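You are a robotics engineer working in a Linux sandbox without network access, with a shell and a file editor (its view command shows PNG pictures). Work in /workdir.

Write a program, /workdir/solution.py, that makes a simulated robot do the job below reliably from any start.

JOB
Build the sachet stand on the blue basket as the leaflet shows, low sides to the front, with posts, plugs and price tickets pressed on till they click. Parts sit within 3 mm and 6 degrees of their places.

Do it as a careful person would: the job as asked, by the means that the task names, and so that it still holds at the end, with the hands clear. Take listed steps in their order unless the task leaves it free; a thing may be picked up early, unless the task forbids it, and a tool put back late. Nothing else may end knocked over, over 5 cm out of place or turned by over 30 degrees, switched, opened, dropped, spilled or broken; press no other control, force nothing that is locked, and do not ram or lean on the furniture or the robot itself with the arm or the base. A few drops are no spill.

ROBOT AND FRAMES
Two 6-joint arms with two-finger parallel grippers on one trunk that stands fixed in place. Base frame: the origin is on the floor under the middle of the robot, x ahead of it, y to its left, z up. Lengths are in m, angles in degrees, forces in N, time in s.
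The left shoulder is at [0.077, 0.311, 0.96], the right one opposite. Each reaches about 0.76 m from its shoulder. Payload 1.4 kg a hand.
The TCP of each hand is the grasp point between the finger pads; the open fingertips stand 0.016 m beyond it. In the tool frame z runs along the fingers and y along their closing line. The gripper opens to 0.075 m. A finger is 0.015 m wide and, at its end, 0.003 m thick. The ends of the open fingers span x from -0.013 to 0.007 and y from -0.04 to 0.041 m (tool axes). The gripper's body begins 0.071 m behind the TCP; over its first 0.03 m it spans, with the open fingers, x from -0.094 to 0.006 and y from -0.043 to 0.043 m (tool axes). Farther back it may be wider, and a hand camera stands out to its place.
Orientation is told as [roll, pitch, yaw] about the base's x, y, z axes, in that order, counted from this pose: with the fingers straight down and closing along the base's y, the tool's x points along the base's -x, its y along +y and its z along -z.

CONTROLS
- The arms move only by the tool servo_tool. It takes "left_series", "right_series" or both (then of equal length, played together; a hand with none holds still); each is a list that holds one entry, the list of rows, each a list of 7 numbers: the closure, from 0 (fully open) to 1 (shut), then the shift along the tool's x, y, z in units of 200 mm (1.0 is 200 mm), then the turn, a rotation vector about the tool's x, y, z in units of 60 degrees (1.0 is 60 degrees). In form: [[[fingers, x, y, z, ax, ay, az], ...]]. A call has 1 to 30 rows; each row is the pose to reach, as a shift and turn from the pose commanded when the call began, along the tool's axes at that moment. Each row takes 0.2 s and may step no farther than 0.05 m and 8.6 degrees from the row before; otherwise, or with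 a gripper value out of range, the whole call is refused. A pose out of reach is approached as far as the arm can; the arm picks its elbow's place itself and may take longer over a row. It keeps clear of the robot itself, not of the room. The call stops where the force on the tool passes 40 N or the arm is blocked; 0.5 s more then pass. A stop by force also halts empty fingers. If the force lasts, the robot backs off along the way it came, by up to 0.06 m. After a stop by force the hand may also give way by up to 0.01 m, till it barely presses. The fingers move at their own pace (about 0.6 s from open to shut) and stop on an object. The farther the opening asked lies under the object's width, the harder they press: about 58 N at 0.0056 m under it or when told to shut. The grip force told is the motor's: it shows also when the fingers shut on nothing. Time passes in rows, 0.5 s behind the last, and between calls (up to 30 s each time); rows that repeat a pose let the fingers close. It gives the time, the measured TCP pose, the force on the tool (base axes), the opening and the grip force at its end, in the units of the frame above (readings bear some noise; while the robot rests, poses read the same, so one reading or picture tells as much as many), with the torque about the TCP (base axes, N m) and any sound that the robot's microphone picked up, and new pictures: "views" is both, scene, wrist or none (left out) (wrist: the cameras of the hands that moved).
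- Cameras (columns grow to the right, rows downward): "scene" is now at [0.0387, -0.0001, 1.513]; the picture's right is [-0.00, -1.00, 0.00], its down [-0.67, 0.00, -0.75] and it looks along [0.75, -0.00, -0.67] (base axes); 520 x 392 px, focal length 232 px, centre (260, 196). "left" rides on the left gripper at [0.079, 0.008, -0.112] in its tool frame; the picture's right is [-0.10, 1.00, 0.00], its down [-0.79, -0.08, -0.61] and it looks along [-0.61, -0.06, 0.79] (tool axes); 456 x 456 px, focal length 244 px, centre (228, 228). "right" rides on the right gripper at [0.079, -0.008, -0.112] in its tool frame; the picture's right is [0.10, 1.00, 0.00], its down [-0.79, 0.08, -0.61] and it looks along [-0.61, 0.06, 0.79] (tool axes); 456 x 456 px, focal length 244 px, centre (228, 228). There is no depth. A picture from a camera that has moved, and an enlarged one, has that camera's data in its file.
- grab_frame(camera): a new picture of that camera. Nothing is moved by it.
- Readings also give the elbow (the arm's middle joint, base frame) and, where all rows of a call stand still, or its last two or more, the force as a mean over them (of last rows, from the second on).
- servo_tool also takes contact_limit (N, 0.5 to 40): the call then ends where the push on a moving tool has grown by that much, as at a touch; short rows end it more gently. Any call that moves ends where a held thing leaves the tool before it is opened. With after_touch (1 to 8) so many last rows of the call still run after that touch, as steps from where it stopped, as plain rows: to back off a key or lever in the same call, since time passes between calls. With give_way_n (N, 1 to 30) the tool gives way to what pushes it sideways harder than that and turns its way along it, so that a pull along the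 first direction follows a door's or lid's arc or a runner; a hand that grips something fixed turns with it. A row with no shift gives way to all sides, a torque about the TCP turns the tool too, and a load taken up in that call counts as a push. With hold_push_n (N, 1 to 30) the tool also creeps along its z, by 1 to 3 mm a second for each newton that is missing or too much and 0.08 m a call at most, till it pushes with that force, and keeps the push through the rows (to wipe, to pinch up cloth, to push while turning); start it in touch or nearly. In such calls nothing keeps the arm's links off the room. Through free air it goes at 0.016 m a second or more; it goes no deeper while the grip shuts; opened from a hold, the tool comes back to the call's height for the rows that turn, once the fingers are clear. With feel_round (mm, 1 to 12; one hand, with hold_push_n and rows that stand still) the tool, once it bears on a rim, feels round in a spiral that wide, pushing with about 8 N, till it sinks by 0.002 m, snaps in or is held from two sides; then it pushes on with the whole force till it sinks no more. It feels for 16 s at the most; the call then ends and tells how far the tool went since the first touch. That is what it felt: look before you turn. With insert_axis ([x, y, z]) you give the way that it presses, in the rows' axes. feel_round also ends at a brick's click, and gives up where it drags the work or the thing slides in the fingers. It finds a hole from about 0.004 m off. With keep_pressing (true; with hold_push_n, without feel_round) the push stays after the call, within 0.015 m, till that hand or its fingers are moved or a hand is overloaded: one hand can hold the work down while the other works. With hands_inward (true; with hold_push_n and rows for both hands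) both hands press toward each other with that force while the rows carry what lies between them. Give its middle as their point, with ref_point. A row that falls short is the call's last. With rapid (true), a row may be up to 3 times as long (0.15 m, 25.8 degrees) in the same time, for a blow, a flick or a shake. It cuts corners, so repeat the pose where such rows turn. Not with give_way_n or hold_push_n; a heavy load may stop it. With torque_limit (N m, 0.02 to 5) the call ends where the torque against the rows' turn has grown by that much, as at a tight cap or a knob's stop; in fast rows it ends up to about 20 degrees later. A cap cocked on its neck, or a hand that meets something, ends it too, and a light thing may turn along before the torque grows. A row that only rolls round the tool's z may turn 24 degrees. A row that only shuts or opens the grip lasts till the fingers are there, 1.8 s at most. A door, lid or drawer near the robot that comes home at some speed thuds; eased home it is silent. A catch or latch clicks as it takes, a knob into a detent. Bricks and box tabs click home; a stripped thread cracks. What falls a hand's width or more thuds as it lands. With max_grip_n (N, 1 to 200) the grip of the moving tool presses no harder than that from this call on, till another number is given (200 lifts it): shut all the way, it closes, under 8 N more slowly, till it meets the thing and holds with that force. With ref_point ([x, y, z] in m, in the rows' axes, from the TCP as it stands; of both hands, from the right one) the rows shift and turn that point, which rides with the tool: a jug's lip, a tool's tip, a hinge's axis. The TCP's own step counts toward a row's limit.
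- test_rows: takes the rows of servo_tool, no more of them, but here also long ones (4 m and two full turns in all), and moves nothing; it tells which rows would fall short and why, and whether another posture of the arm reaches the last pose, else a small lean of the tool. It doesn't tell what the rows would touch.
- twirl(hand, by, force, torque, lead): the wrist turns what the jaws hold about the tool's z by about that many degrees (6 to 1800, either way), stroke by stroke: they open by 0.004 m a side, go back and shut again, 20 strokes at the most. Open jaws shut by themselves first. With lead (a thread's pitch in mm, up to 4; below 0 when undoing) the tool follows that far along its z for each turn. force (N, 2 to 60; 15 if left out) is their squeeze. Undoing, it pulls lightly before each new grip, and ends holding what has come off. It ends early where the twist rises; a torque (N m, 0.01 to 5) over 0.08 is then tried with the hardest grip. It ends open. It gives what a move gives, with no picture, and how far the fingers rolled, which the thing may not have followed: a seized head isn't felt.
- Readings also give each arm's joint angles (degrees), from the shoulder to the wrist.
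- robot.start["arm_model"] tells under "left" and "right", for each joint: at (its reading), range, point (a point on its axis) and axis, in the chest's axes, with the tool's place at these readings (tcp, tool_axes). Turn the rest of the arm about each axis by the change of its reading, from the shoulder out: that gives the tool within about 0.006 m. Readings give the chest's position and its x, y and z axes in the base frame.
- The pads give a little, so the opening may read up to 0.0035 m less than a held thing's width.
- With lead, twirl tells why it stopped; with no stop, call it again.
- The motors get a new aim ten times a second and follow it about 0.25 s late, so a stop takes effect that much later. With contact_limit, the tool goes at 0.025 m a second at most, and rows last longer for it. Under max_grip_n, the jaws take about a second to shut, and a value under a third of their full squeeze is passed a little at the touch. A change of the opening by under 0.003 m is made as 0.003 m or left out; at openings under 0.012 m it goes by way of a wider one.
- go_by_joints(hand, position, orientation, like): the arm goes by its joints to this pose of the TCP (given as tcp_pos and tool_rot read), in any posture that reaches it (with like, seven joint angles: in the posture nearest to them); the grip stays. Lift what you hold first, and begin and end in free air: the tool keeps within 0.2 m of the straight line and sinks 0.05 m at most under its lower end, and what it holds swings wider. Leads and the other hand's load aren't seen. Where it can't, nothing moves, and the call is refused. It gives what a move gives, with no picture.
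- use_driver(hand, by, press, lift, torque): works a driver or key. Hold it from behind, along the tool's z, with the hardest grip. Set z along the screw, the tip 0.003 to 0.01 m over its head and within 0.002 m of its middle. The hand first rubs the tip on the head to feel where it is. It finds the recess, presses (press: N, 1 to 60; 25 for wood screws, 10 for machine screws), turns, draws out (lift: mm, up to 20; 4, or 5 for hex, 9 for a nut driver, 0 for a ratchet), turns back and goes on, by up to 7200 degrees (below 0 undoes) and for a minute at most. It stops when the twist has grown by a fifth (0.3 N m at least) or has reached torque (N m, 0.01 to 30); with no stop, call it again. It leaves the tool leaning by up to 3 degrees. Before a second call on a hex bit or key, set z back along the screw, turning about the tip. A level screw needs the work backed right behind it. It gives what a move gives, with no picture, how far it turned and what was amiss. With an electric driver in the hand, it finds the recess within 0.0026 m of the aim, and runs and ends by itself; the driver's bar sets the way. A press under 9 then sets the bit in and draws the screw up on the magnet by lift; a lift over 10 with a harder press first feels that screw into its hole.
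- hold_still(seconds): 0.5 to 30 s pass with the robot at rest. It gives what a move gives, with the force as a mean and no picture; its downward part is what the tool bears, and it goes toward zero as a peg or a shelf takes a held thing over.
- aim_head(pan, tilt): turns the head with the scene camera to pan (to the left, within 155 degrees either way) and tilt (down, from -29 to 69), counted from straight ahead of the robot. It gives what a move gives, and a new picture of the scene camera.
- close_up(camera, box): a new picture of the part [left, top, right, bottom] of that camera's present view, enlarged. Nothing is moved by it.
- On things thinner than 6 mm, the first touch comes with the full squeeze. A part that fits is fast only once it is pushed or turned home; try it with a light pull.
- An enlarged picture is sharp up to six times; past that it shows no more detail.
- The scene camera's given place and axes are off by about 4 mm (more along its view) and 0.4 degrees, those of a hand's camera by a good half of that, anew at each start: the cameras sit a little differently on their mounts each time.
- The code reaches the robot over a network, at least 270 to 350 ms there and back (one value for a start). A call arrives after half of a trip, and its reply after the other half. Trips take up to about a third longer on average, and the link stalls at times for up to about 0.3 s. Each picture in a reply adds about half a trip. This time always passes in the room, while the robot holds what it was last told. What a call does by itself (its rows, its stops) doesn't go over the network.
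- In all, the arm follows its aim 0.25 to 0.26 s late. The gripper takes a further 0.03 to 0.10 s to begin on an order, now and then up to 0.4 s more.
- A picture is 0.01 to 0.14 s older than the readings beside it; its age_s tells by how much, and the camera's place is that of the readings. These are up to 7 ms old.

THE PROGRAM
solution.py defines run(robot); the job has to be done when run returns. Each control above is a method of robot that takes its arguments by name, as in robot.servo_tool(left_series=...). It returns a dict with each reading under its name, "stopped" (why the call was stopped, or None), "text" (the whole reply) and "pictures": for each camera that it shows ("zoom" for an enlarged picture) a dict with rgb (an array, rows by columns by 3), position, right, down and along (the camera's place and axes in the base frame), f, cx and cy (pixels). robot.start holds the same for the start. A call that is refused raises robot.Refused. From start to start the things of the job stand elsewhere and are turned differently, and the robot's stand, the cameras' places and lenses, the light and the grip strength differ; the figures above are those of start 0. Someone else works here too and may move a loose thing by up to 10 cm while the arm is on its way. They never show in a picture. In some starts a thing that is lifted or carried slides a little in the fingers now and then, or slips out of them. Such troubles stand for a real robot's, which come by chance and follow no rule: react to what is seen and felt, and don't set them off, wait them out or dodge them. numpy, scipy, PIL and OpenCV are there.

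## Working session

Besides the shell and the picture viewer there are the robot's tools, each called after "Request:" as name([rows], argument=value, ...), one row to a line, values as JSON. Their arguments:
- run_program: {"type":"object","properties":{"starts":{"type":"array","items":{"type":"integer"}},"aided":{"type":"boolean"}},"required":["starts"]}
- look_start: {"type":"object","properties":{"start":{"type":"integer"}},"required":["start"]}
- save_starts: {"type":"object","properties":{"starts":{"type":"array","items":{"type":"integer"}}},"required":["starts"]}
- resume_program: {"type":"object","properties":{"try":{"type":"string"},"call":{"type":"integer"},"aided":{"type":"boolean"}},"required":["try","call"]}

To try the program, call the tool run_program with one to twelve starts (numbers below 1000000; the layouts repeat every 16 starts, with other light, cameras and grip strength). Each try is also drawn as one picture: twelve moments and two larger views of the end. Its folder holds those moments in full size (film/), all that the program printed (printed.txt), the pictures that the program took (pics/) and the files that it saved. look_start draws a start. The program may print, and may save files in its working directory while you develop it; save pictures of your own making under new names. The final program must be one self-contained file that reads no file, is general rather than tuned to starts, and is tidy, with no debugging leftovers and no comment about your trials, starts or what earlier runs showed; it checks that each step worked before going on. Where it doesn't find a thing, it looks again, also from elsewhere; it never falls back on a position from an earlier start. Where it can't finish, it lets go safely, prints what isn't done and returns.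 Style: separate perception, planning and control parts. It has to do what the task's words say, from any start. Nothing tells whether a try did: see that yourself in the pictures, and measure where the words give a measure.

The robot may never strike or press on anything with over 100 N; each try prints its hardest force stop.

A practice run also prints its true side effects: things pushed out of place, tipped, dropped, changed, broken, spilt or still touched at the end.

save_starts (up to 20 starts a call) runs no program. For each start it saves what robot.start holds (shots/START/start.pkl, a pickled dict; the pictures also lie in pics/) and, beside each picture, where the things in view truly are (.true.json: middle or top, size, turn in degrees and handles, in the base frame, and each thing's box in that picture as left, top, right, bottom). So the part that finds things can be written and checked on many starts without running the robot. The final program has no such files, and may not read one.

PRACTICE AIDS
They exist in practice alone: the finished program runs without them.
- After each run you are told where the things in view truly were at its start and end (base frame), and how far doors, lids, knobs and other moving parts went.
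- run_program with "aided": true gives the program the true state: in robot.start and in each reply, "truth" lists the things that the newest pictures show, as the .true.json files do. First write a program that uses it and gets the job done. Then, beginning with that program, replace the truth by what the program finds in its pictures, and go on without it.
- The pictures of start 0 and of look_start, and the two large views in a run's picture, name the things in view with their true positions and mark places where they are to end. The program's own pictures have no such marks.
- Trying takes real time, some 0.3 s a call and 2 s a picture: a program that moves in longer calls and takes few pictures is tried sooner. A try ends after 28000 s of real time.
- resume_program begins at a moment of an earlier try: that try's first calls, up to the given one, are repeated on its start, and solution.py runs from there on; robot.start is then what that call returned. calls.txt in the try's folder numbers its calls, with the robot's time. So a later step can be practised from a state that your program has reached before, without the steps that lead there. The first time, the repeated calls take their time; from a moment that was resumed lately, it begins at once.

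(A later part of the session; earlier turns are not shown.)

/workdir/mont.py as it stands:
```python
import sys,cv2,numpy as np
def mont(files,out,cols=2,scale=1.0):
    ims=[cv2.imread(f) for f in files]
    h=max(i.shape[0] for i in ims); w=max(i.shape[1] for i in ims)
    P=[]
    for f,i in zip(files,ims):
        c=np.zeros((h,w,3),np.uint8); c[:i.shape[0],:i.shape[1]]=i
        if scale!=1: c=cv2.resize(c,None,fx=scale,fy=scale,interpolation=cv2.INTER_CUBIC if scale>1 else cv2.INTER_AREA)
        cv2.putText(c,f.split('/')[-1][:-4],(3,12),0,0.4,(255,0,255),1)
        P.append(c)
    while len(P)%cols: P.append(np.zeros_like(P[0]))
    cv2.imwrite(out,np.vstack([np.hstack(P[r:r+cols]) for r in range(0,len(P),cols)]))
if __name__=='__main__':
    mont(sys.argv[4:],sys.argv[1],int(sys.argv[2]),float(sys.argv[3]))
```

```bash
cd /workdir && cat src/30_planning.py
```

```text
# ======================================================================================
# Planning
# ======================================================================================

Plan = namedtuple("Plan", "cost hand kind grasp source_turn seat_turn")
Slide = namedtuple("Slide", "cost handle goal plan")
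Relay = namedtuple("Relay", "first meeting second")
NO_PLAN = Plan(np.inf, None, None, None, None, None)
NO_SLIDE = Slide(np.inf, None, None, None)
EASY_MOVE, HARD_MOVE = 6.0, 32.0


def cheapest(options):
    return min(options, key=lambda option: option[0])


def pinch(point, heading, tilt, beyond):
    """Tool pose on a part, with `point` of the part between the pads, `beyond` mm past the TCP."""
    return pose(tool_axes(heading, tilt), np.array(point) * MM) @ shift_mm(0, 0, -beyond)


def grasps(kind):
    """Ways to hold a kind of part, each with a cost."""
    for tilt in range(20, 73, 4):
        cost = (tilt / 40) ** 2
        if kind == "post":
            yield cost, pinch((0, 0, 55), 0, tilt, 4)
        elif kind == "plug":
            yield cost, pinch((0, 0, 25), 0, tilt, 10)
        elif kind == "ticket":
            yield cost, pinch((0, 0, 28), 0, tilt, 9)
        elif kind == "divider":
            yield cost, pinch((0, 0, 44), 0, tilt, 5)
        elif kind == "basket":
            for x, y in itertools.product((0, -15, -30), both(95)):
                yield cost - x / 15, pinch((x, y, 35), 0, tilt, 5)
        elif kind == "header":
            for end, heading, more in itertools.product(both(1), range(5, 61, 5), (0, 2)):
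                past_axis = (8 * np.sin(heading * DEG) - 1.8) / np.cos(heading * DEG)
                yield (cost + (55 - heading) ** 2 / 120,
                       pinch((0, 95 * end, 58), -heading * end, tilt + more, 16 - 0.8 * past_axis))
        else:
            yield cost, pinch((0, 0, 0), 0, tilt, 10)


def standing_off(kind, T, mm):
    """A tool pose backed away from a grasp: first along the fingers, as far as the kind needs it, then upward."""
    return shift_mm(0, 0, max(mm - kind.back, 0)) @ T @ shift_mm(0, 0, -min(mm, kind.back))


class Sweep:
    """An arm with its hand at some opening and what it carries, as points that have to keep clear of bodies.

    The obstacles that ride on the thing `shunned` are given a wider berth.
    """

    def __init__(self, hand, opening, obstacles, carried=(), shunned=None):
        self.hand, self.obstacles = hand, obstacles
        self.shunned = [body for body in obstacles if body.root is shunned]
        jaws = [np.vstack([jaw.skin, jaw.corners[:4] + (0, 0, 3.7 * MM)]) + (0, k * opening / 2, 0)
                for jaw, k in zip(hand.fingers, both(1))]
        rest = [apply(inv(hand.world) @ body.world, body.skin) for body in (hand, hand.camera, *carried)]
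        self.points = np.vstack(jaws + rest)
        self.margins = np.minimum(3 * MM + 0.08 * np.linalg.norm(self.points, axis=1), 12 * MM)

    def hand_room(self, T):
        """The hand's least clearance at a pose, as a share of the margin wished for."""
        points = apply(T, self.points)
        gaps = [points[:, 2] - TABLE_Z, clearance(points, self.obstacles), clearance(points, self.shunned) - 12 * MM]
        return (gaps / self.margins).min()

    def room(self, T):
        places = self.hand.links_at(self.hand.joints_for(T))
        points = np.vstack([apply(place, link.skin[::5]) for link, place in zip(self.hand.links, places)][1:])
        gap = min(points[:, 2].min() - TABLE_Z, clearance(points, self.obstacles).min())
        return min(self.hand_room(T), gap / (15 * MM))

    def passes(self, route, wanted):
        """Whether a route of joint positions keeps the wanted room."""
        stations = np.vstack([np.linspace(a, b, 2 + int(np.abs(b - a) @ LEVERS / (2 * DEG)))[1:]
                              for a, b in zip(route, route[1:])])
        return all(self.room(self.hand.pose_at(q)) >= wanted for q in np.random.default_rng(0).permutation(stations))


def strain(hand, T):
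    """Cost of a posture: it grows near the joints' limits and as the wrist turns aside."""
    q = hand.joints_for(T)
    room = joint_room(q)
    return np.inf if room < 10 else (max(50 - room, 0) / 16) ** 2 + (q[4] / (40 * DEG)) ** 2 + max(22 - room, 0) / 2


def elbow_bend(hand, T):
    """The least bend of the elbow, in degrees, on the last of the way down to a pose."""
    return min(hand.joints_for(shift_mm(0, 0, rise) @ T)[2] for rise in (0, 25)) / DEG


def seating_strain(hand, T):
    """Cost of a posture for fine work, which an arm does badly with its elbow nearly straight."""
    return strain(hand, T) + max(50 - elbow_bend(hand, T), 0) / 3


def best_turn(sweep, place, grasp, kind, limit, judge=strain):
    """Cost and turn of the best among a part's like-looking turns for the hand to be at a place."""
    turns = [pose(turn("z", angle)) for angle in range(0, 360, kind.symmetry) if limit > 0]
    best = (np.inf, np.eye(4))
    for cost, k in sorted((judge(sweep.hand, place @ S @ grasp), k) for k, S in enumerate(turns)):
        if cost >= min(best[0], limit):
            break
        way = [standing_off(kind, place @ turns[k] @ grasp, mm) for mm in (0, 20, kind.overlap + 28)]
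        if joint_room(sweep.hand.joints_for(way[-1])) > 6 and sweep.hand_room(way[0]) > 0.15:
            room = min(map(sweep.room, way))
            if room > 0.15:
                best = cheapest([best, (cost + 8 * max(1.2 - room, 0) ** 2, turns[k])])
    return best


def plan_move(part, seat, hands, things, stand, limit=np.inf):
    """The best hand and grasp for taking a part to a seat, if it costs less than `limit`."""
    kind, best = KINDS[part.kind], NO_PLAN
    others = [thing for thing in things if not thing.rides_on(part)]
    if part.root in hands:
        hand, grasp = part.root, inv(part.world) @ part.root.world
        cost, seat_turn = best_turn(Sweep(hand, kind.opening * MM, others), seat, grasp, kind, limit, seating_strain)
        return Plan(cost, hand, kind, grasp, np.eye(4), seat_turn) if cost < limit else NO_PLAN
    for hand in hands:
        at_source = Sweep(hand, kind.opening * MM, others, shunned=None if part.root is stand else stand)
        at_seat, on_part = (Sweep(hand, kind.opening * MM, bodies) for bodies in (others, [part]))
        for cost, grasp in grasps(part.kind):
            taking, source_turn = best_turn(at_source, part.world, grasp, kind, limit - cost)
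            if cost + taking < limit and on_part.hand_room(part.world @ grasp @ shift_mm(0, 0, -4)) > 0.15:
                putting, seat_turn = best_turn(at_seat, seat, grasp, kind, limit - cost - taking, seating_strain)
                if cost + taking + putting < limit:
                    limit = cost + taking + putting
                    best = Plan(limit, hand, kind, grasp, source_turn, seat_turn)
    return best


def spare_grasps(kind):
    """Ways to pinch a fallen part from all sides, each with a cost and the handling that goes with it."""
    closing = {"x": turn("z", 90), "y": np.eye(3), "z": turn("x", 90)}
    ever_shallower = ((0, 0, 10), (2, 0, 13), (2, 0, 16.5), (7.5, 0, 16.5))
    for point, axis, width in SPARE_HOLDS.get(kind, []):
        handling = KINDS[kind]._replace(width=width, opening=width + 14, overlap=20, back=15)
        for (k, on_pad), angle, roll in itertools.product(enumerate(ever_shallower), range(0, 360, 10), (0, 180)):
            axes = closing[axis] @ turn("y", angle) @ turn("z", roll)
            yield 3 * k, handling, pose(axes, np.array(point) * MM) @ inv(shift_mm(*on_pad))


def plan_pinches(part, hands, things, limit=HARD_MOVE):
    """The plans for picking up a part as it lies, the best first."""
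    plans = []
    for hand, (cost, handling, grasp) in itertools.product(hands, spare_grasps(part.kind)):
        if handling.symmetry < 360 or cost + strain(hand, part.world @ grasp) < limit:
            sweep = Sweep(hand, handling.opening * MM, things)
            taking, source_turn = best_turn(sweep, part.world, grasp, handling, limit - cost)
            if taking < np.inf:
                plans.append(Plan(cost + taking, hand, handling, grasp, source_turn, None))
    return sorted(plans, key=lambda plan: plan.cost)


def plan_relay(part, firsts, seat, hands, things):
    """How one hand picks up a part by one of the plans `firsts` and holds it out to the other, or None."""
    kind, others = KINDS[part.kind], [thing for thing in things if thing is not part]
    seconds = {hand: [] for hand in hands}
    for giver, taker in itertools.permutations(hands):
        at_seat = Sweep(taker, kind.opening * MM, others)
        for cost, grasp in grasps(part.kind):
            putting, seat_turn = best_turn(at_seat, seat, grasp, kind, np.inf, seating_strain)
            if putting < np.inf:
                seconds[giver].append(Plan(cost + putting, taker, kind, grasp, None, seat_turn))
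    for first in [plan for plan in firsts if seconds[plan.hand]][:30]:
        with first.hand.imagined():
            relay = plan_meeting(first, seconds[first.hand], others)
        if relay:
            return relay
    return None


def plan_meeting(first, seconds, things):
    """Finds a pose in the air at which a part held by the plan `first` can be taken by one of `seconds`."""
    giver, opening, options = first.hand, first.kind.opening * MM, []
    poses = [pose(R, (0.4, 0, 1.08)) for R in Rotation.random(1500, 0).as_matrix()]
    poses = [(cost, T) for T in poses if (cost := strain(giver, T @ first.grasp)) < 8]
    giver.moved(giver.joints_for(rest_pose(giver.side)), opening)
    for second, angle in itertools.product(seconds, range(0, 360, max(first.kind.symmetry, 45))):
        second = second._replace(source_turn=pose(turn("z", angle)))
        hold, sweep = second.source_turn @ second.grasp, Sweep(second.hand, second.kind.opening * MM, giver.bodies)
        room = sweep.hand_room(giver.world @ inv(first.grasp) @ hold)
        for cost, T in poses if room > 0.4 else []:
            cost += second.cost + 8 * max(1.2 - room, 0) ** 2 + strain(second.hand, T @ hold)
            options += [(cost, T, hold, second)] * bool(cost < 40)
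    for _, T, hold, second in sorted(options, key=lambda option: option[0])[:200]:
        giver.moved(giver.joints_for(T @ first.grasp), opening)
        way = [T @ hold @ shift_mm(0, 0, -mm) for mm in (25, 70)]
        sweep = Sweep(second.hand, second.kind.opening * MM, things + giver.bodies)
        rooms = [Sweep(giver, opening, things).room(giver.world), 2 * sweep.room(way[0]), sweep.room(way[1])]
        if joint_room(second.hand.joints_for(way[1])) > 10 and min(rooms) > 1:
            return Relay(first, T, second)
    return None


def lookouts(hands, place, things):
    """Hands and poses from which their cameras have a free view of a place from different sides."""
    for hand, side in itertools.product(hands if place[1] > 0 else hands[::-1], both(1)):
        sweep, bearing = Sweep(hand, hand.width, things), np.arctan2(*(place - ARM_BASE[hand.side])[1::-1]) / DEG
        for tilt, aside, mm in itertools.product((28, 8, 40), (35, 15, 5), (250, 330)):
            sight = pose(tool_axes(bearing + side * aside, tilt), place) @ shift_mm(0.28 * mm, 0, -0.96 * mm)
            T = sight @ pose(None, -hand.camera.local[:3, 3])
            free = clearance(np.linspace(place, sight[:3, 3], 120)[20:], things).min() > 1.5 * MM
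            if free and joint_room(hand.joints_for(T)) > 15 and sweep.room(T) > 1.5:
                yield hand, T
                break


def plan_slide(basket, goal, hands, bench):
    """The best hold for sliding a basket, with all that it bears, to a goal on the table."""
    start, best = basket.world, NO_SLIDE
    others = [thing for thing in bench.things if not thing.rides_on(basket)]
    free = [hand for hand in hands if not bench.group(hand)]
    for handle, hand in itertools.product(bench.handles(basket), free):
        kind = KINDS[handle.kind]
        before, after = (Sweep(hand, kind.opening * MM, things) for things in (bench.things, others))
        for cost, grasp in grasps(handle.kind):
            taking, S = best_turn(before, handle.world, grasp, kind, best.cost - cost)
            first, last = (T @ handle.local @ S @ grasp for T in (start, goal))
            cost += taking + strain(hand, last)
            if cost < best.cost:
                room = min(map(after.room, (between(first, last, 0.5), last, standing_off(kind, last, 30))))
                cost += 8 * max(1.2 - room, 0) ** 2 if room > 0.3 else np.inf
                best = cheapest([best, Slide(cost, handle, goal, Plan(cost, hand, kind, grasp, S, S))])
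    return best


def free_places(basket, things):
    """Places on the table to which a basket can slide, with a cost, the nearest first."""
    start, others = basket.world, [thing for thing in things if not thing.rides_on(basket)]
    skin = np.vstack([apply(inv(start) @ t.world, t.skin[::3]) for t in things if t.rides_on(basket)])
    moves = itertools.product(range(-120, 16, 15), range(-160, 161, 20))
    for x, y in sorted(moves, key=lambda move: np.hypot(*move))[1:]:
        way = [shift_mm(k * x, k * y) @ start for k in (0.5, 1.0)]
        if all(clearance(apply(T, skin), others).min() > 8 * MM for T in way):
            yield 3 + np.hypot(x, y) / 25, way[-1]


def free_spot(sweep):
    """The nearest pose, leaning no more than now, at which a hand or what it holds all but touches the bare table."""
    hand, options = sweep.hand, []
    for share, x, y in itertools.product((0, 0.5, 1), range(420, 721, 30), range(-540, 541, 30)):
        T = pose(between(hand.world, rest_pose(hand.side), share)[:3, :3], (x * MM, y * MM, 0))
        T[2, 3] = TABLE_Z + MM - apply(T, sweep.points)[:, 2].min()
        options.append((share + np.linalg.norm((T - hand.world)[:3, 3]), T))
    for _, T in sorted(options, key=lambda option: option[0]):
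        if strain(hand, T) < 12 and clearance(apply(T, sweep.points), sweep.obstacles).min() > 12 * MM:
            if sweep.room(shift_mm(0, 0, 70) @ T) > 1:
                return T
    raise Trouble("there is no free spot on the table")


def plan_help(baskets, best_plan, hands, bench, limit, least=EASY_MOVE):
    """A slide of one of the baskets after which `best_plan` finds a move that costs less than `limit`.

    No move is expected to cost less than `least`.
    """
    options = []
    for basket in baskets:
        for cost, goal in free_places(basket, bench.things):
            to_spend = min([limit] + [option[0] + 0.5 for option in options]) - cost
            if to_spend > least:
                with basket.imagined_at(goal):
                    options.append((cost + best_plan(to_spend).cost, basket, goal))
    for cost, basket, goal in sorted(options, key=lambda option: option[0]):
        slide = plan_slide(basket, goal, hands, bench) if cost < limit else NO_SLIDE
        if slide.handle:
            return slide
    return NO_SLIDE


def plan_route(sweep, goal):
    """Joint positions that lead a hand to a pose with as much room as can be had, or None."""
    hand, ends = sweep.hand, (sweep.hand.world, goal)

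    def aside(T, height, back):
        home = unit((ARM_BASE[hand.side] - T[:3, 3]) * (1, 1, 0))
        return hand.joints_for(pose(None, back * home + max(height - T[2, 3], 0) * UP) @ T)

    top, first, last = max(T[2, 3] for T in ends), hand.q, hand.joints_for(goal)
    routes = [[first, last]]
    for rise, *backs in itertools.product((-0.08, 0, 0.03, 0.07, 0.13, 0.2), (0, 0.06, 0.15), (0, 0.06, 0.15)):
        vias = [aside(T, top + rise, back) for T, back in zip(ends, backs)]
        if min(map(joint_room, vias)) > 5:
            routes.append([first, *vias, last])
    routes.sort(key=lambda route: np.linalg.norm(np.diff(route, axis=0), axis=1).sum())
    most = min(1.8, *map(sweep.room, ends))
    for wanted in (most - 0.2, min(most - 0.3, 0.6)):
        route = next((route for route in routes if sweep.passes(route, wanted)), None)
        route = route or winding_route(sweep, first, last, wanted)
        if route:
            return route
    return None


def winding_route(sweep, first, last, wanted):
    """A route found by growing a random tree from each of its ends till the two meet, or None."""
    random, trees = np.random.default_rng(0), ([[first]], [[last]])

    def nearest(tree, q):
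        return min(tree, key=lambda branch: np.abs(branch[-1] - q) @ LEVERS)

    for k in range(600):
        aim = first + random.uniform() * (last - first) + random.normal(size=6) * 8 * DEG / LEVERS
        branch = nearest(trees[k % 2], aim)
        q = branch[-1] + (aim - branch[-1]) * min(1, random.uniform(4, 25) * DEG / (np.abs(aim - branch[-1]) @ LEVERS))
        if joint_room(q) > 5 and sweep.passes([branch[-1], q], wanted):
            trees[k % 2].append(branch + [q])
            head, tail = (nearest(tree, q) for tree in trees)
            if sweep.passes([head[-1], tail[-1]], wanted):
                return head + tail[::-1]
    return None


def rest_pose(side):
    return pose(tool_axes(0, 15), (0.29, 0.45 if side == "left" else -0.45, 1.0))


def viewing_pose(side):
    """Where a hand overlooks the kit while the head's camera sees its fingers from the side."""
    way = 1 if side == "left" else -1
    return pose(tool_axes(-15 * way, 8), (0.42, 0.22 * way - 0.03, 0.91))


def leaflet_steps():
    """The leaflet's order: kind and colour of each part, the basket that bears it and its place there."""
    for below, colour in zip((None, *TIERS), TIERS):
        if below:
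            yield "basket", colour, below, (0, 0, TIER)
        yield "ticket", colour, colour, (-60, TICKET_LEFT, LOW_RIM - CLIP)
        yield "divider", "white", colour, (0, 0, FLOOR)
        if colour != TIERS[-1]:
            for corner in ("rear right", "front right", "rear left", "front left"):
                yield "post", colour, colour, (*CORNERS[corner], RIM - PEG)
    for corner in ("front left", "front right"):
        yield "plug", "white", TIERS[-1], (*CORNERS[corner], RIM - PEG)
    yield "header", "yellow", TIERS[-1], (60, 0, RIM - PEG)
```

```bash
cd /workdir && cat src/50_job.py
```

```text
# ======================================================================================
# The job
# ======================================================================================

class Builder:
    PATIENCE = 7
    LEAST_BEND = 31
    TAPS = ((0, 0), (-1, 0), (1, 0), (-0.5, 1.2), (0.5, -1.2), (-2, 0), (2, 0))

    def __init__(self, robot):
        self.bench = Bench()
        self.hands = [Hand(side, robot.start) for side in HANDS]
        self.arms = {hand: Arm(robot, hand) for hand in self.hands}
        for arm, partner in itertools.permutations(self.arms.values()):
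            arm.partner = partner
        self.eyes = Eyes(robot, self.bench, self.hands)
        self.done = 0
        self.home = self.plan = self.relay = None
        self.setbacks = 0

    def get_ready(self):
        for arm in self.arms.values():
            arm.follow([inverse(arm.side, rest_pose(arm.side))])
        self.eyes.survey()
        for hand in self.hands:
            self.insist(self.meet, hand)

    def meet(self, hand):
        self.travel(hand, viewing_pose(hand.side))
        if not self.eyes.meet(hand):
            raise Trouble(f"the {hand.side} hand's camera does not show the kit")

    def take_stock(self):
        """Takes the hands out of the way and looks where everything is."""
        for hand in self.hands:
            self.park(hand)
        self.eyes.survey()

    def park(self, hand):
        if np.linalg.norm((hand.world - rest_pose(hand.side))[:3, 3]) > 0.05:
            self._go(hand, rest_pose(hand.side))

    def travel(self, hand, goal):
        for other in self.hands:
            if other is not hand and not self.bench.group(other):
                self.park(other)
        self._go(hand, goal)

    def _go(self, hand, goal):
        arm, carried = self.arms[hand], self.bench.group(hand)
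        obstacles = [thing for thing in self.eyes.known() if thing not in carried] + arm.partner.hand.bodies
        sweep = Sweep(hand, hand.width, obstacles, carried)
        if sweep.room(hand.world) < 0.8:
            up, back = shift_mm(0, 0, 35) @ hand.world, hand.world @ shift_mm(0, 0, -35)
            arm.line(up if carried or sweep.room(up) > min(sweep.room(back), 0.8) else back)
        route = plan_route(sweep, goal)
        if route is None:
            raise Trouble(f"there is no free way for the {hand.side} hand")
        arm.follow(route[1:])

    def build(self):
        for kind, colour, bearer, at in list(leaflet_steps())[self.done:]:
            parts = [thing for thing in self.bench.things
                     if (thing.kind, thing.colour) == (kind, colour) and not thing.rides_on(self.bench.stand)]
            part = min(parts, key=lambda part: part.world[1, 3])
            self.insist(self.mount, part, self.bench.baskets[bearer], shift_mm(*at))
            self.done += 1
            self.insist(self.put_stand_back)
        self.eyes.unsure = True
        self.insist(self.review)

    def review(self):
        """Looks whether all parts are still on the stand."""
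        view = self.eyes.scene_view(self.bench.stand.world[:3, 3] + 0.15 * UP, 4)
        self.eyes.look(self.hands[0], [view], self.bench.group(self.bench.stand), search=False)

    def insist(self, action, *arguments):
        """Carries out an action; after trouble it looks at everything again and tries anew."""
        for self.setbacks in itertools.count():
            try:
                if self.eyes.unsure:
                    self.take_stock()
                return action(*arguments)
            except Trouble as trouble:
                self.eyes.unsure = True
                self.check_grips()
                if self.setbacks == self.PATIENCE:
                    raise
                print(f"{trouble}; looking again")

    def check_grips(self):
        for hand, arm in self.arms.items():
            for part in self.bench.group(hand):
                with contextlib.suppress(Stopped):
                    arm.fingers(0)
                if hand.width < 0.8 * MM:
                    print(f"the {part.name} has slipped out of the {hand.side} hand")
                    arm.load = Arm.NO_LOAD
                    part.attach(None)
                    self.eyes.missing.add(part)

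    def mount(self, part, bearer, seat):
        if bearer.root in self.eyes.missing:
            raise Trouble(f"the {bearer.root.name} was not found")
        if part.root not in self.hands:
            if part.root in self.eyes.missing or self.setbacks > 1:
                self.seek(part)
            plan = self.choose(part, bearer, seat)
            part.local = part.local @ plan.source_turn
            self.pick(part, plan)
        elif part.kind in FLAT_ON_PADS and part.root is self.plan.hand:
            self.travel(part.root, viewing_pose(part.root.side))
            self.inspect(part)
        if part.root is not self.plan.hand:
            self.hand_over(part, self.relay)
        if self.setbacks and (plan := self.prepare(part, bearer, seat)) is not NO_PLAN:
            self.plan = plan
        self.place(part.root, part, bearer, seat @ self.plan.seat_turn)

    def seek(self, part):
        """Looks closely for a part, from the head and from a hand, wherever it may have got to."""
        for place, overview in self.eyes.sightings(part):
            views = [overview]
            for hand, T in list(lookouts(self.hands, place, self.eyes.known()))[:2]:
                self.travel(hand, T)
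                views.append(self.eyes.still(hand, place, 4 * part.ball[1] + 0.06))
            if self.eyes.recognise(part, views, place):
                return
        if part.root in self.eyes.missing:
            self.uncover(part)
            raise Trouble(f"the {part.name} was not found")

    def uncover(self, part):
        """Slides the stand aside if it hides much of the table where a part was lost."""
        def outlook(_limit=None):
            return NO_PLAN._replace(cost=HARD_MOVE * self.eyes.share_hidden(part))

        slide = plan_help([self.bench.stand], outlook, self.hands, self.bench, outlook().cost, 0)
        if slide.handle:
            self.slide(slide)

    def prepare(self, part, bearer, seat):
        """Plans a part's way to its seat with one hand, sliding a basket first where that helps."""
        def best_plan(limit=np.inf, things=None):
            return plan_move(part, bearer.world @ seat, self.hands, things or self.eyes.known(), bearer.root, limit)

        plan = best_plan()
        if plan.cost > 2 * EASY_MOVE and (part.root in self.hands or lean_of(part.world) < 45):
            baskets = [basket for basket in self.bench.baskets.values() if basket in (part.root, bearer.root)]
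            least = best_plan(things=[part.root]).cost if part.root.name == "header rack" else EASY_MOVE
            slide = plan_help(baskets, best_plan, self.hands, self.bench, plan.cost, least)
            if slide.handle:
                self.slide(slide)
                return best_plan()
        return plan

    def prepare_relay(self, part, bearer, seat):
        """Plans a fallen part's way to its seat with both hands, sliding the stand away from it if need be."""
        def best_pinch(limit):
            return (plan_pinches(part, self.hands, things, limit) + [NO_PLAN])[0]

        things, stand = self.eyes.known(), self.bench.stand
        if best_pinch(HARD_MOVE) is NO_PLAN:
            slide = plan_help([stand], best_pinch, self.hands, self.bench, HARD_MOVE)
            if slide.handle:
                self.slide(slide)
        firsts = plan_pinches(part, self.hands, things)
        for place in [stand.world] + [self.home] * (self.home is not None):
            with stand.imagined_at(place):
                relay = plan_relay(part, firsts, bearer.world @ seat, self.hands, things)
            if relay:
                return relay
        return None

    def choose(self, part, bearer, seat):
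        """Settles on a part's way to its seat, with one hand or else with both; gives the plan for picking it up."""
        self.plan = self.prepare(part, bearer, seat)
        if self.plan is not NO_PLAN:
            return self.plan
        self.relay = None if part.parent else self.prepare_relay(part, bearer, seat)
        if not self.relay:
            raise Trouble(f"no hand can take the {part.name}")
        self.plan = self.relay.second
        return self.relay.first

    def put_stand_back(self):
        stand = self.bench.stand
        for _ in range(4):
            away = np.eye(4) if self.home is None else inv(self.home) @ stand.world
            if np.linalg.norm(away[:3, 3]) < 35 * MM and abs(yaw_of(away)) < 18:
                return
            goals = [between(stand.world, self.home, share) for share in (1, 0.5)]
            slides = [slide for goal in goals if (slide := plan_slide(stand, goal, self.hands, self.bench)).handle]
            if slides:
                self.slide(slides[0])
        raise Trouble("the stand cannot be slid back")

    def slide(self, slide):
        """Slides a basket, with all that it bears, over the table."""
        handle, basket, hand = slide.handle, slide.handle.parent, slide.plan.hand
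        arm, kind = self.arms[hand], slide.plan.kind
        if basket is self.bench.stand and self.home is None:
            self.home = basket.world
        handle.local = handle.local @ slide.plan.source_turn
        self.park(arm.partner.hand)
        self.take_hold(handle, slide.plan)
        held = inv(hand.world) @ basket.world
        arm.line(slide.goal @ inv(held), 0.5)
        arm.relax()
        arm.fingers(kind.opening * MM)
        moved = hand.world @ held
        basket.put(on_table(*moved[:2, 3], yaw_of(moved)))
        basket.doubt = spread([5, 5, 0], [0, 0, 3])
        arm.line(standing_off(kind, hand.world, kind.overlap + 28))
        self.eyes.look(hand, self.close_views(hand, basket), [basket])

    def take_hold(self, part, plan):
        hand, arm, kind, eyes = plan.hand, self.arms[plan.hand], plan.kind, self.eyes

        def at(mm):
            return standing_off(kind, part.world @ plan.grasp, mm)

        arm.fingers(kind.opening * MM)
        self.travel(hand, at(kind.overlap + 28))
        eyes.look(hand, [eyes.hand_view(hand)], [part])
        if joint_room(hand.joints_for(at(0))) < 5:
            raise Trouble(f"the {part.name} is out of the {hand.side} hand's reach")
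        arm.settle(at(kind.overlap + 8), 2.0)
        arm.line(at(5))
        eyes.look(hand, [eyes.hand_view(hand)], [] if self.setbacks else [part], search=False)
        arm.settle(at(0), 1.0)
        if np.ptp(apply(part.world, part.corners)[:, 2]) < 8 * MM:
            arm.bear(at(0), -3 * UP, FINGERTIP)
        arm.fingers(0)
        if not -3.5 < hand.width / MM - kind.width < 0.5 or hand.width < 0.8 * MM:
            arm.fingers(kind.opening * MM)
            raise Trouble(f"the fingers did not close on the {part.name}")

    def grip(self, part, plan):
        """Takes hold of a part, which rides on the hand from then on."""
        hand = plan.hand
        self.take_hold(part, plan)
        if part.root not in self.hands:
            part.source = part.resting_place()
        hand.grip.local = np.eye(4)
        part.attach(hand.grip)
        squared = to_vector(part.local @ plan.grasp)
        squared[OFF_PADS] = 0
        part.local = from_vector(squared) @ inv(plan.grasp)
        self.arms[hand].load = (plan.kind.weight, apply(part.local, part.ball[0]))

    def pick(self, part, plan):
        self.grip(part, plan)
        start = plan.hand.world
        for rise in (8, plan.kind.depth + 4, plan.kind.depth + 30):
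            self.arms[plan.hand].line(shift_mm(0, 0, rise) @ start)
        self.inspect(part)

    def hand_over(self, part, relay):
        """Passes a part from the hand that picked it up to the one that can put it in."""
        giver, arm, second = relay.first.hand, self.arms[relay.first.hand], relay.second
        self.travel(giver, relay.meeting @ inv(part.world) @ giver.world)
        giver.distrust()
        self.inspect(part)
        self.grip(part, second._replace(kind=second.kind._replace(back=99), grasp=second.source_turn @ second.grasp))
        part.local, arm.load = part.local @ second.source_turn, Arm.NO_LOAD
        arm.fingers(relay.first.kind.opening * MM)
        arm.line(giver.world @ shift_mm(0, 0, -50))
        giver.distrust()
        self.inspect(part)

    def inspect(self, part):
        """Looks how a part lies in the fingers."""
        hand, doubt = part.root, KINDS[part.kind].creep + (1.6 if self.setbacks else 0.8)
        self.eyes.look(hand, self.close_views(hand, part), [part], {hand.grip: doubt ** 2 * Eyes.GRIP_PLAY})

    def close_views(self, hand, part):
        whole = self.eyes.hand_view(hand)
        centre = apply(part.world, (0, 0, 15 * MM))
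        if part.ball[1] > 0.05:
            return [whole, self.eyes.scene_view(centre, 4.5)]
        return [whole, self.eyes.hand_view(hand, whole, centre, 3), self.eyes.scene_view(centre, 6)]

    def place(self, hand, part, bearer, seat):
        """Puts a held part in its seat. It has to click there or, if it is not of that kind, be seen to sit."""
        arm, kind = self.arms[hand], KINDS[part.kind]
        arm.clicked = False
        self.insert(hand, part, bearer, seat)
        if kind.shoulder:
            arm.press(apply(inv(hand.world), part.world[:3, 3]))
        self.release(hand, part, bearer, seat)
        if not arm.clicked:
            self.look_at_seat(hand, part)
            miss = to_vector(inv(seat) @ part.local)
            if kind.shoulder:
                self.tamp(hand, part)
            elif np.linalg.norm(miss[:3]) > 2.5 * MM or np.linalg.norm(miss[3:] / (4, 4, 2.2)) > DEG:
                raise Trouble(f"the {part.name} does not sit in its place")
        part.local = seat.copy()

    def look_at_seat(self, hand, part):
        """Whether a divider is between its guides shows only from above, with the hand out of the way."""
        if part.kind == "divider":
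            self.park(hand)
            view = self.eyes.scene_view(apply(part.world, part.ball[0]), 6)
            if self.eyes.look(hand, [view], slack={part: spread(0.3, 0.3)}).support(part)[0] < 0.56:
                self.eyes.look(hand, [view], [part], {part: spread([0.5, 4, 0.5], [1, 0.5, 2.5])})
        else:
            self.eyes.look(hand, self.close_views(hand, part), [part], {part: spread([1, 1, 4], 2)})

    def release(self, hand, part, bearer, seat):
        arm, kind = self.arms[hand], KINDS[part.kind]
        arm.load = Arm.NO_LOAD
        arm.relax()
        arm.fingers(max(kind.opening * MM, hand.width + 10 * MM))
        part.parent, part.local = bearer, seat.copy()
        arm.shift((0, 0, kind.overlap + 16))

    def insert(self, hand, part, bearer, seat):
        """Lowers a held part into its seat; where it lands on a rim, it is lifted and aimed a little aside.

        A divider comes in over the low front wall, below the rim of the rear one. A ticket is aimed a little
        short, since the wrist yields toward the back as it lands.
        """
        arm, kind, eyes = self.arms[hand], KINDS[part.kind], self.eyes
        feet = np.array([(x, y, 0) for x, y in kind.feet]) * MM
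        way_in, aim = {"divider": (-6, 1.4), "ticket": (0, -1.4)}.get(part.kind, (0, 0))

        def held():
            return inv(hand.world) @ part.world

        def at(*mm):
            return bearer.world @ shift_mm(*mm) @ seat @ inv(held())

        def offset():
            return (apply(inv(bearer.world), part.world[:3, 3]) - seat[:3, 3]) / MM

        def entered():
            return offset()[2] < kind.depth - 4.5

        self.travel(hand, at(way_in, 0, kind.depth + 28))
        eyes.look(hand, [eyes.hand_view(hand)], [part, bearer])
        if elbow_bend(hand, at(aim, 0, 0)) < self.LEAST_BEND and not self.setbacks:
            raise Trouble(f"the {part.name}'s place is at the end of the {hand.side} arm's reach")
        arm.line(at(way_in, 0, kind.depth + 10))
        for x, y in self.TAPS:
            eyes.look(hand, self.close_views(hand, part), [part, bearer], search=False)
            if way_in and offset()[2] > kind.depth + 10:
                arm.settle(at(way_in, 0, kind.depth + 7), 3.0)
            arm.settle(at(x + aim, y, kind.depth + 3.5), kind.within, apply(held(), feet))
            for way in (7, 4, 3):
                if not entered():
                    arm.shift((0, 0, -way), 0.5)
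            if not entered() and offset()[2] < kind.depth - 1.2:
                arm.bear(hand.world, -6 * UP, apply(held(), (0, inv(held())[1, 3], 0)))
            if entered():
                break
            arm.relax()
            arm.line(at(0, 0, kind.depth + 8))
        else:
            raise Trouble(f"the {part.name} does not find its way in")
        for left in (12, 2.5, 4.5):
            if offset()[2] > left:
                arm.shift((0, 0, -min(offset()[2] - 0.5, 12)), 0.7)
        if offset()[2] > 7:
            raise Trouble(f"the {part.name} sticks on its way in")
        for _ in range(3 if kind.shoulder and not arm.clicked else 0):
            eyes.look(hand, [eyes.hand_view(hand)], search=False)
            x, y, z = offset()
            if abs(x) > 3.5 or abs(z) > 7:
                raise Trouble(f"the {part.name} went down beside its place")
            if part.kind != "ticket" or abs(y) < 1.5:
                break
            arm.settle(at(x, 0, z + 1), 0.8)

    def tamp(self, hand, part):
        """Pushes a part home with the fingertips on its shoulder, where a grip would slide."""
        arm, kind = self.arms[hand], KINDS[part.kind]
        T = hand.world.copy()
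        T[:3, 3] += apply(part.world, (0, 0, kind.shoulder * MM)) - apply(T, FINGERTIP)
        arm.settle(shift_mm(0, 0, 6) @ T, 1.0)
        arm.fingers((11 if part.kind == "post" else 4) * MM)
        arm.line(shift_mm(0, 0, -1) @ T, 0.5)
        arm.press(FINGERTIP, 33, 2.5)
        arm.shift((0, 0, 30))
        if not arm.clicked:
            raise Trouble(f"the {part.name} did not click")

    def give_up(self):
        """Puts down what the hands hold and takes them out of the way."""
        for hand in self.hands:
            for part in self.bench.group(hand):
                with contextlib.suppress(Trouble):
                    self.insist(self.put_down, hand, part)
        for action in (self.put_stand_back, self.take_stock):
            with contextlib.suppress(Trouble):
                self.insist(action)

    def put_down(self, hand, part):
        """Returns a held part to its rack or, where that fails, sets it on a free spot of the table."""
        arm, rack, place = self.arms[hand], part.source.parent, part.source.local
        if part.root is not hand:
            return
        if rack and not self.setbacks:
            self.insert(hand, part, rack, place)
        else:
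            others = [thing for thing in self.eyes.known() if thing is not part]
            goal = free_spot(Sweep(hand, hand.width, others, [part]))
            self.travel(hand, shift_mm(0, 0, 70) @ goal)
            arm.line(goal, 0.6)
            rack, place = None, part.world
        self.release(hand, part, rack, place)


def run(robot):
    builder = Builder(robot)
    try:
        builder.get_ready()
        builder.build()
        print("the stand is built")
    except (Trouble, robot.Refused) as trouble:
        print(f"cannot go on: {trouble}")
        for kind, colour, bearer, _ in list(leaflet_steps())[builder.done:]:
            print(f"not done: {colour} {kind} on the {bearer} basket")
        builder.give_up()
```

```bash
cd /workdir && fs=""; for s in 101 102 103 104 105 106 107 108 109 110 111 112; do f=$(ls runs/039_start$s/pics/*_zoom.png | sort -t/ -k4 -n | tail -1); cp $f /tmp/e$s.png; fs="$fs /tmp/e$s.png"; done; ./py mont.py pics/end039.png 4 0.7 $fs; ./py -c "
import cv2;print(cv2.imread('pics/end039.png').shape)"
```

```text
(822, 1456, 3)
```

View /workdir/pics/end039.png

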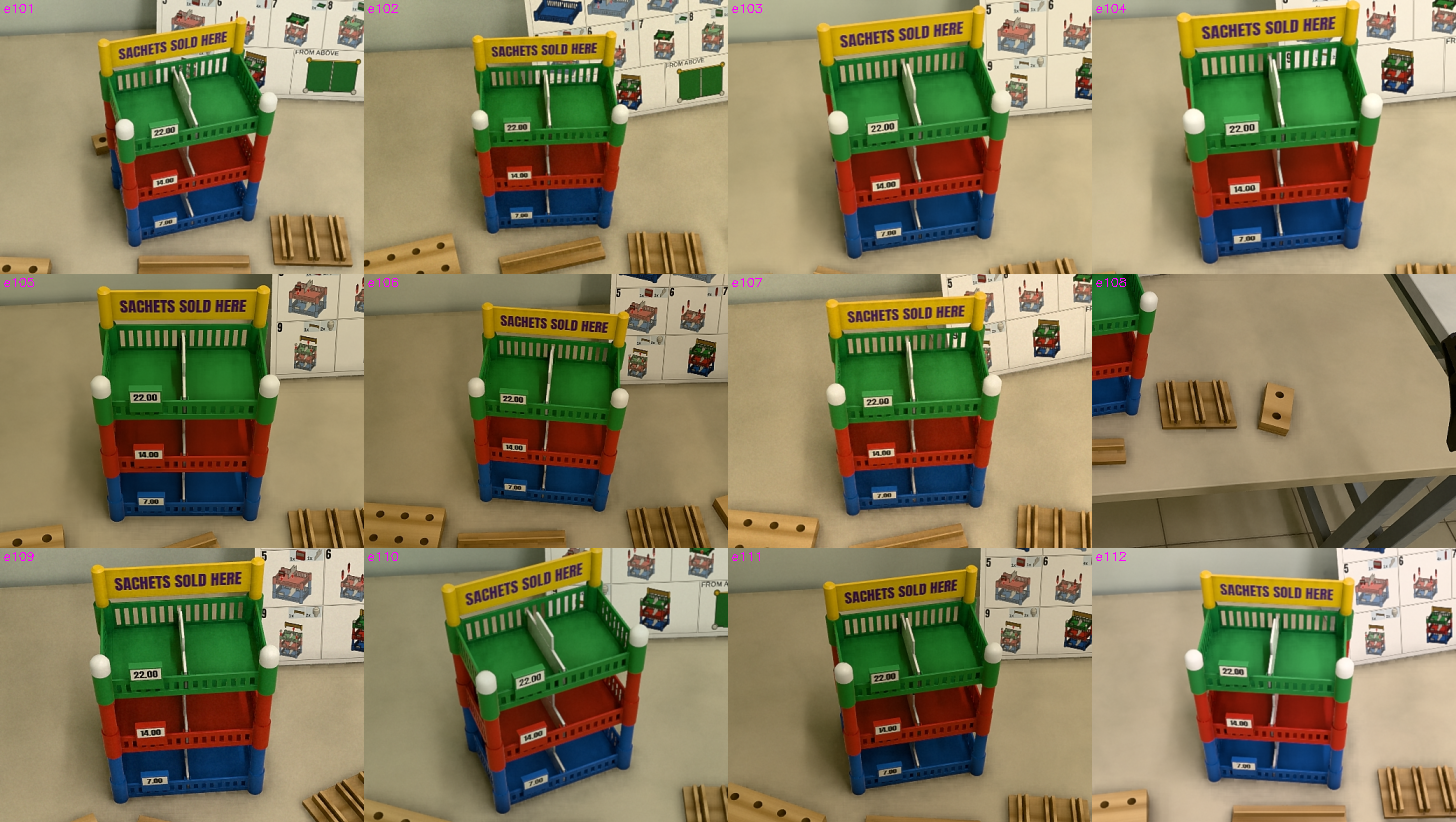

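```bash
cd /workdir; cat runs/039_start108/printed.txt; cat exp/t100.py; cat exp/off.py; cat exp/opt.py; ls runs/*_start12 runs/*_start28 runs/*_start44 runs/*_start76 runs/*_start92 runs/*_start172 -d
```

```text
no hand can take the yellow header; looking again
no hand can take the yellow header; looking again
no hand can take the yellow header; looking again
no hand can take the yellow header; looking again
no hand can take the yellow header; looking again
no hand can take the yellow header; looking again
no hand can take the yellow header; looking again
cannot go on: no hand can take the yellow header
not done: yellow header on the green basket
"""header plan with and without the plugs on the stand"""
from off import *
import time
steps=list(S.leaflet_steps())
for run in sys.argv[1:]:
    R=Run(run); out=[]
    for plugs in (0,1):
        b=R.builder('step16'); B=b.bench.baskets['green']
        part=[t for t in b.bench.things if t.kind=='header'][0]; seat=S.shift_mm(60,0,S.RIM-S.PEG)
        if plugs:
            for p,c in zip([t for t in b.bench.things if t.kind=='plug'],("front left","front right")): p.parent,p.local=B,S.shift_mm(*S.CORNERS[c],S.RIM-S.PEG)
        was=b.bench.stand.world.copy()
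        b.slide=lambda s: s.handle.parent.put(s.goal)
        plan=b.prepare(part,B,seat)
        out.append('%5.1f %-5s %-12s'%(plan.cost,plan.hand and plan.hand.side,np.round((b.bench.stand.world-was)[:2,3]*1e3).astype(int).tolist())+(' tilt %.0f'%(180-S.lean_of(plan.grasp)) if plan.hand else ''))
    print(run,*out,flush=True)
"""offline replay helpers"""
from tools import *
import sys,os
np.set_printoptions(suppress=True,precision=2,linewidth=200)
S=lib(*sorted(glob.glob('/workdir/%s/*.py'%os.environ.get('SRC','src'))))
_dev=open('/workdir/dev.py').read()
import textwrap
exec(textwrap.dedent(_dev[_dev.index('    def _dump(b)'):_dev.index('    _init0 =')]),S.__dict__)
OLD=lib(*sorted(glob.glob('/workdir/bak/src_014/[012]*.py')))
def _restore(h):
    if len(h.state)==24: return h._believe(h.state)
    o=OLD.Hand.__new__(OLD.Hand); o.side=h.side; o.state=h.state; T=o.pose_at(h.q)
    h._believe(np.r_[o._terms(h.q)@o.state[:15],np.zeros(6),o.state[15:18],0,0,0,o.state[18:],0,0,0]); h.covariance=np.diag((S.Hand.SIGMA*.05)**2)
S._restore=_restore
def snaps(run):
    out={}
    with open(f'/workdir/runs/{run}/snaps.pkl','rb') as f:
        while 1:
            try: k,d=pickle.load(f); out.setdefault(k,d)
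            except EOFError: return out
class Run:
    def __init__(s,run):
        s.run=run; s.start,s.log=pickle.load(open(f'/workdir/runs/{run}/log.pkl','rb')); s.snaps=snaps(run)
        files=[f for f in sorted(glob.glob(f'/workdir/runs/{run}/pics/*.png'),key=lambda f:int(os.path.basename(f).split('_')[0])) if '/000_' not in f]
        calls=[n for n,(a,kw,r) in enumerate(s.log) if r['pictures']]
        s.files=dict(zip(calls,files)); s.ok=len(files)==len(calls)
    def pic(s,n):
        p=dict(list(s.log[n][2]['pictures'].values())[0]); p['rgb']=cv2.imread(s.files[n])[:,:,::-1].copy(); return p
    def builder(s,key):
        b=S.Builder(types.SimpleNamespace(start=s.start)); S._load(b,s.snaps[key]); return b
    def views(s,b,key):
        n=s.snaps[key]['call']-1; out=[]; hand=None
        while n in s.files:
            cam=s.log[n][1].get('camera','scene'); p=s.pic(n)
            if cam=='scene': out.insert(0,S.View(p,b.eyes.camera,b.eyes.gain))
            else: hand=b.hands[S.HANDS.index(cam)]; out.insert(0,S.View(p,hand.camera,hand.gain))
            n-=1
        return hand,out

runs/012_start12
runs/014_start12
runs/015_start12
runs/019_start28
runs/024_start44
runs/027_start172
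runs/031_start76
runs/033_start172
runs/036_start92
```

```bash
cd /workdir && cat src/15_kinematics.py; grep -n "KINDS" -A16 src/10_models.py | head -70
```

```text
# ======================================================================================
# The arm. Joints: heading, shoulder, elbow, wrist pitch, wrist yaw, roll (radians).
# ======================================================================================

ARM_BASE = {"left": np.array([0.06, 0.3, 0.96]), "right": np.array([0.06, -0.3, 0.96])}
JOINT_AXES = "zyyyxz"
LINKS = np.array([[20, 0, 0], [0, 0, 264], [-60, 0, 245], [0, 0, 74], [0, 0, 0], [44, 0, 166.6]]) * MM
LEVERS = np.array([1.0, 1.0, 0.7, 0.35, 0.3, 0.3])
JOINT_RANGE = np.array([[-140, 140], [-88, 118], [14, 175], [-88, 88], [-88, 88], [-118, 118]]) * DEG


def chain(hand, q):
    """Poses of the six joints and of the tool."""
    poses = [pose(None, ARM_BASE[hand])]
    for axis, angle, link in zip(JOINT_AXES, q, LINKS):
        poses[-1] = poses[-1] @ pose(turn(axis, angle / DEG))
        poses.append(poses[-1] @ pose(None, link))
    return poses


def forward(hand, q):
    return chain(hand, q)[-1]


def jacobian(hand, q):
    """Motion of the tool along and about its own axes per joint."""
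    *joints, tool = chain(hand, q)
    local = np.array([inv(tool) @ T for T in joints])
    axes = np.array([T[:3, "xyz".index(axis)] for T, axis in zip(local, JOINT_AXES)])
    return np.c_[np.cross(local[:, :3, 3], axes), axes].T


def inverse(hand, T):
    """Joint angles for a tool pose; out of reach, those of the straight arm."""
    wrist = T[:3, 3] - T[:3, :3] @ LINKS[5] - ARM_BASE[hand]
    heading = np.arctan2(wrist[1], wrist[0])
    R = turn("z", -heading / DEG) @ T[:3, :3]
    pitch = np.arctan2(R[0, 2], R[2, 2]) % (2 * np.pi)
    out = np.hypot(*wrist[:2]) - LINKS[0, 0] - LINKS[3, 2] * np.sin(pitch)
    up = wrist[2] - LINKS[3, 2] * np.cos(pitch)
    upper, fore = LINKS[1, 2], np.linalg.norm(LINKS[2])
    cosine = np.clip((out ** 2 + up ** 2 - upper ** 2 - fore ** 2) / (2 * upper * fore), -1, 1)
    bend = np.arccos(cosine)
    shoulder = np.arctan2(out, up) - np.arctan2(fore * np.sin(bend), upper + fore * cosine)
    elbow = bend - np.arctan2(LINKS[2, 0], LINKS[2, 2])
    return np.array([heading, shoulder, elbow, pitch - shoulder - elbow,
                     -np.arcsin(np.clip(R[1, 2], -1, 1)), np.arctan2(R[1, 0], R[1, 1])])


def bent(q):
    """The nearest posture that keeps off the straight elbow, where the arm loses its way."""
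    return q + max(24 * DEG - q[2], 0) * np.array([0, -0.49, 1, -0.51, 0, 0])


def joint_room(q):
    """Degrees to the nearest joint limit; a straight elbow counts as one."""
    return min((q - JOINT_RANGE[:, 0]).min(), (JOINT_RANGE[:, 1] - q).min()) / DEG


125:KINDS = {
126-    "basket": Kind(3, 20, 28, 0, 1.2, 12, list(CORNERS.values()), 1.3, None, 1.4, 360),
127-    "post": Kind(18, 32, 42, 0, 0.4, PEG, [(0, 0)], 1.1, 69, 0.1, 10),
128-    "plug": Kind(22, 36, 17, 0, 0.4, PEG, [(0, 0)], 1.1, 31, 0.1, 10),
129-    "ticket": Kind(38, 51, 17, 0, 0.25, CLIP, [(0, -19), (0, 19)], 0.7, 34, 0.1, 180),
130-    "divider": Kind(3, 20, 22, 0, 0.25, 26, [(-57, 0), (57, 0)], 0.8, None, 0.15, 180),
131-    "header": Kind(16, 28, 28, 12, 1.5, PEG, [(0, -95), (0, 95)], 1.2, None, 0.55, 360),
132-    "corner": Kind(22, 36, 26, 60, 0, 0, [], 0, None, 0, 10),
133-    "pillar": Kind(18, 32, 26, 60, 0, 0, [], 0, None, 0, 10),
134-}
135-FLAT_ON_PADS = ("divider", "ticket")
136-
137-# Where one hand can pinch a fallen part and leave room for the other: the point, the closing axis and the width.
138-SPARE_HOLDS = {
139-    "post": [((0, 0, 22), "y", 18), ((0, 0, 32), "y", 18)],
140-    "plug": [((0, 0, 5), "y", 12)],
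141-    "ticket": [((0, 0, 7), "y", 38), ((0, 0, 17), "z", 34), ((0, 0, 5), "x", 9.6)],
--
189:        shape = lathe([(KINDS[kind].width / 2, z) for z in both(8)], basket.colour)
190-        return [Thing(kind, shape, basket, (-60, y, height)) for y in both(95)]
191-
192-
```

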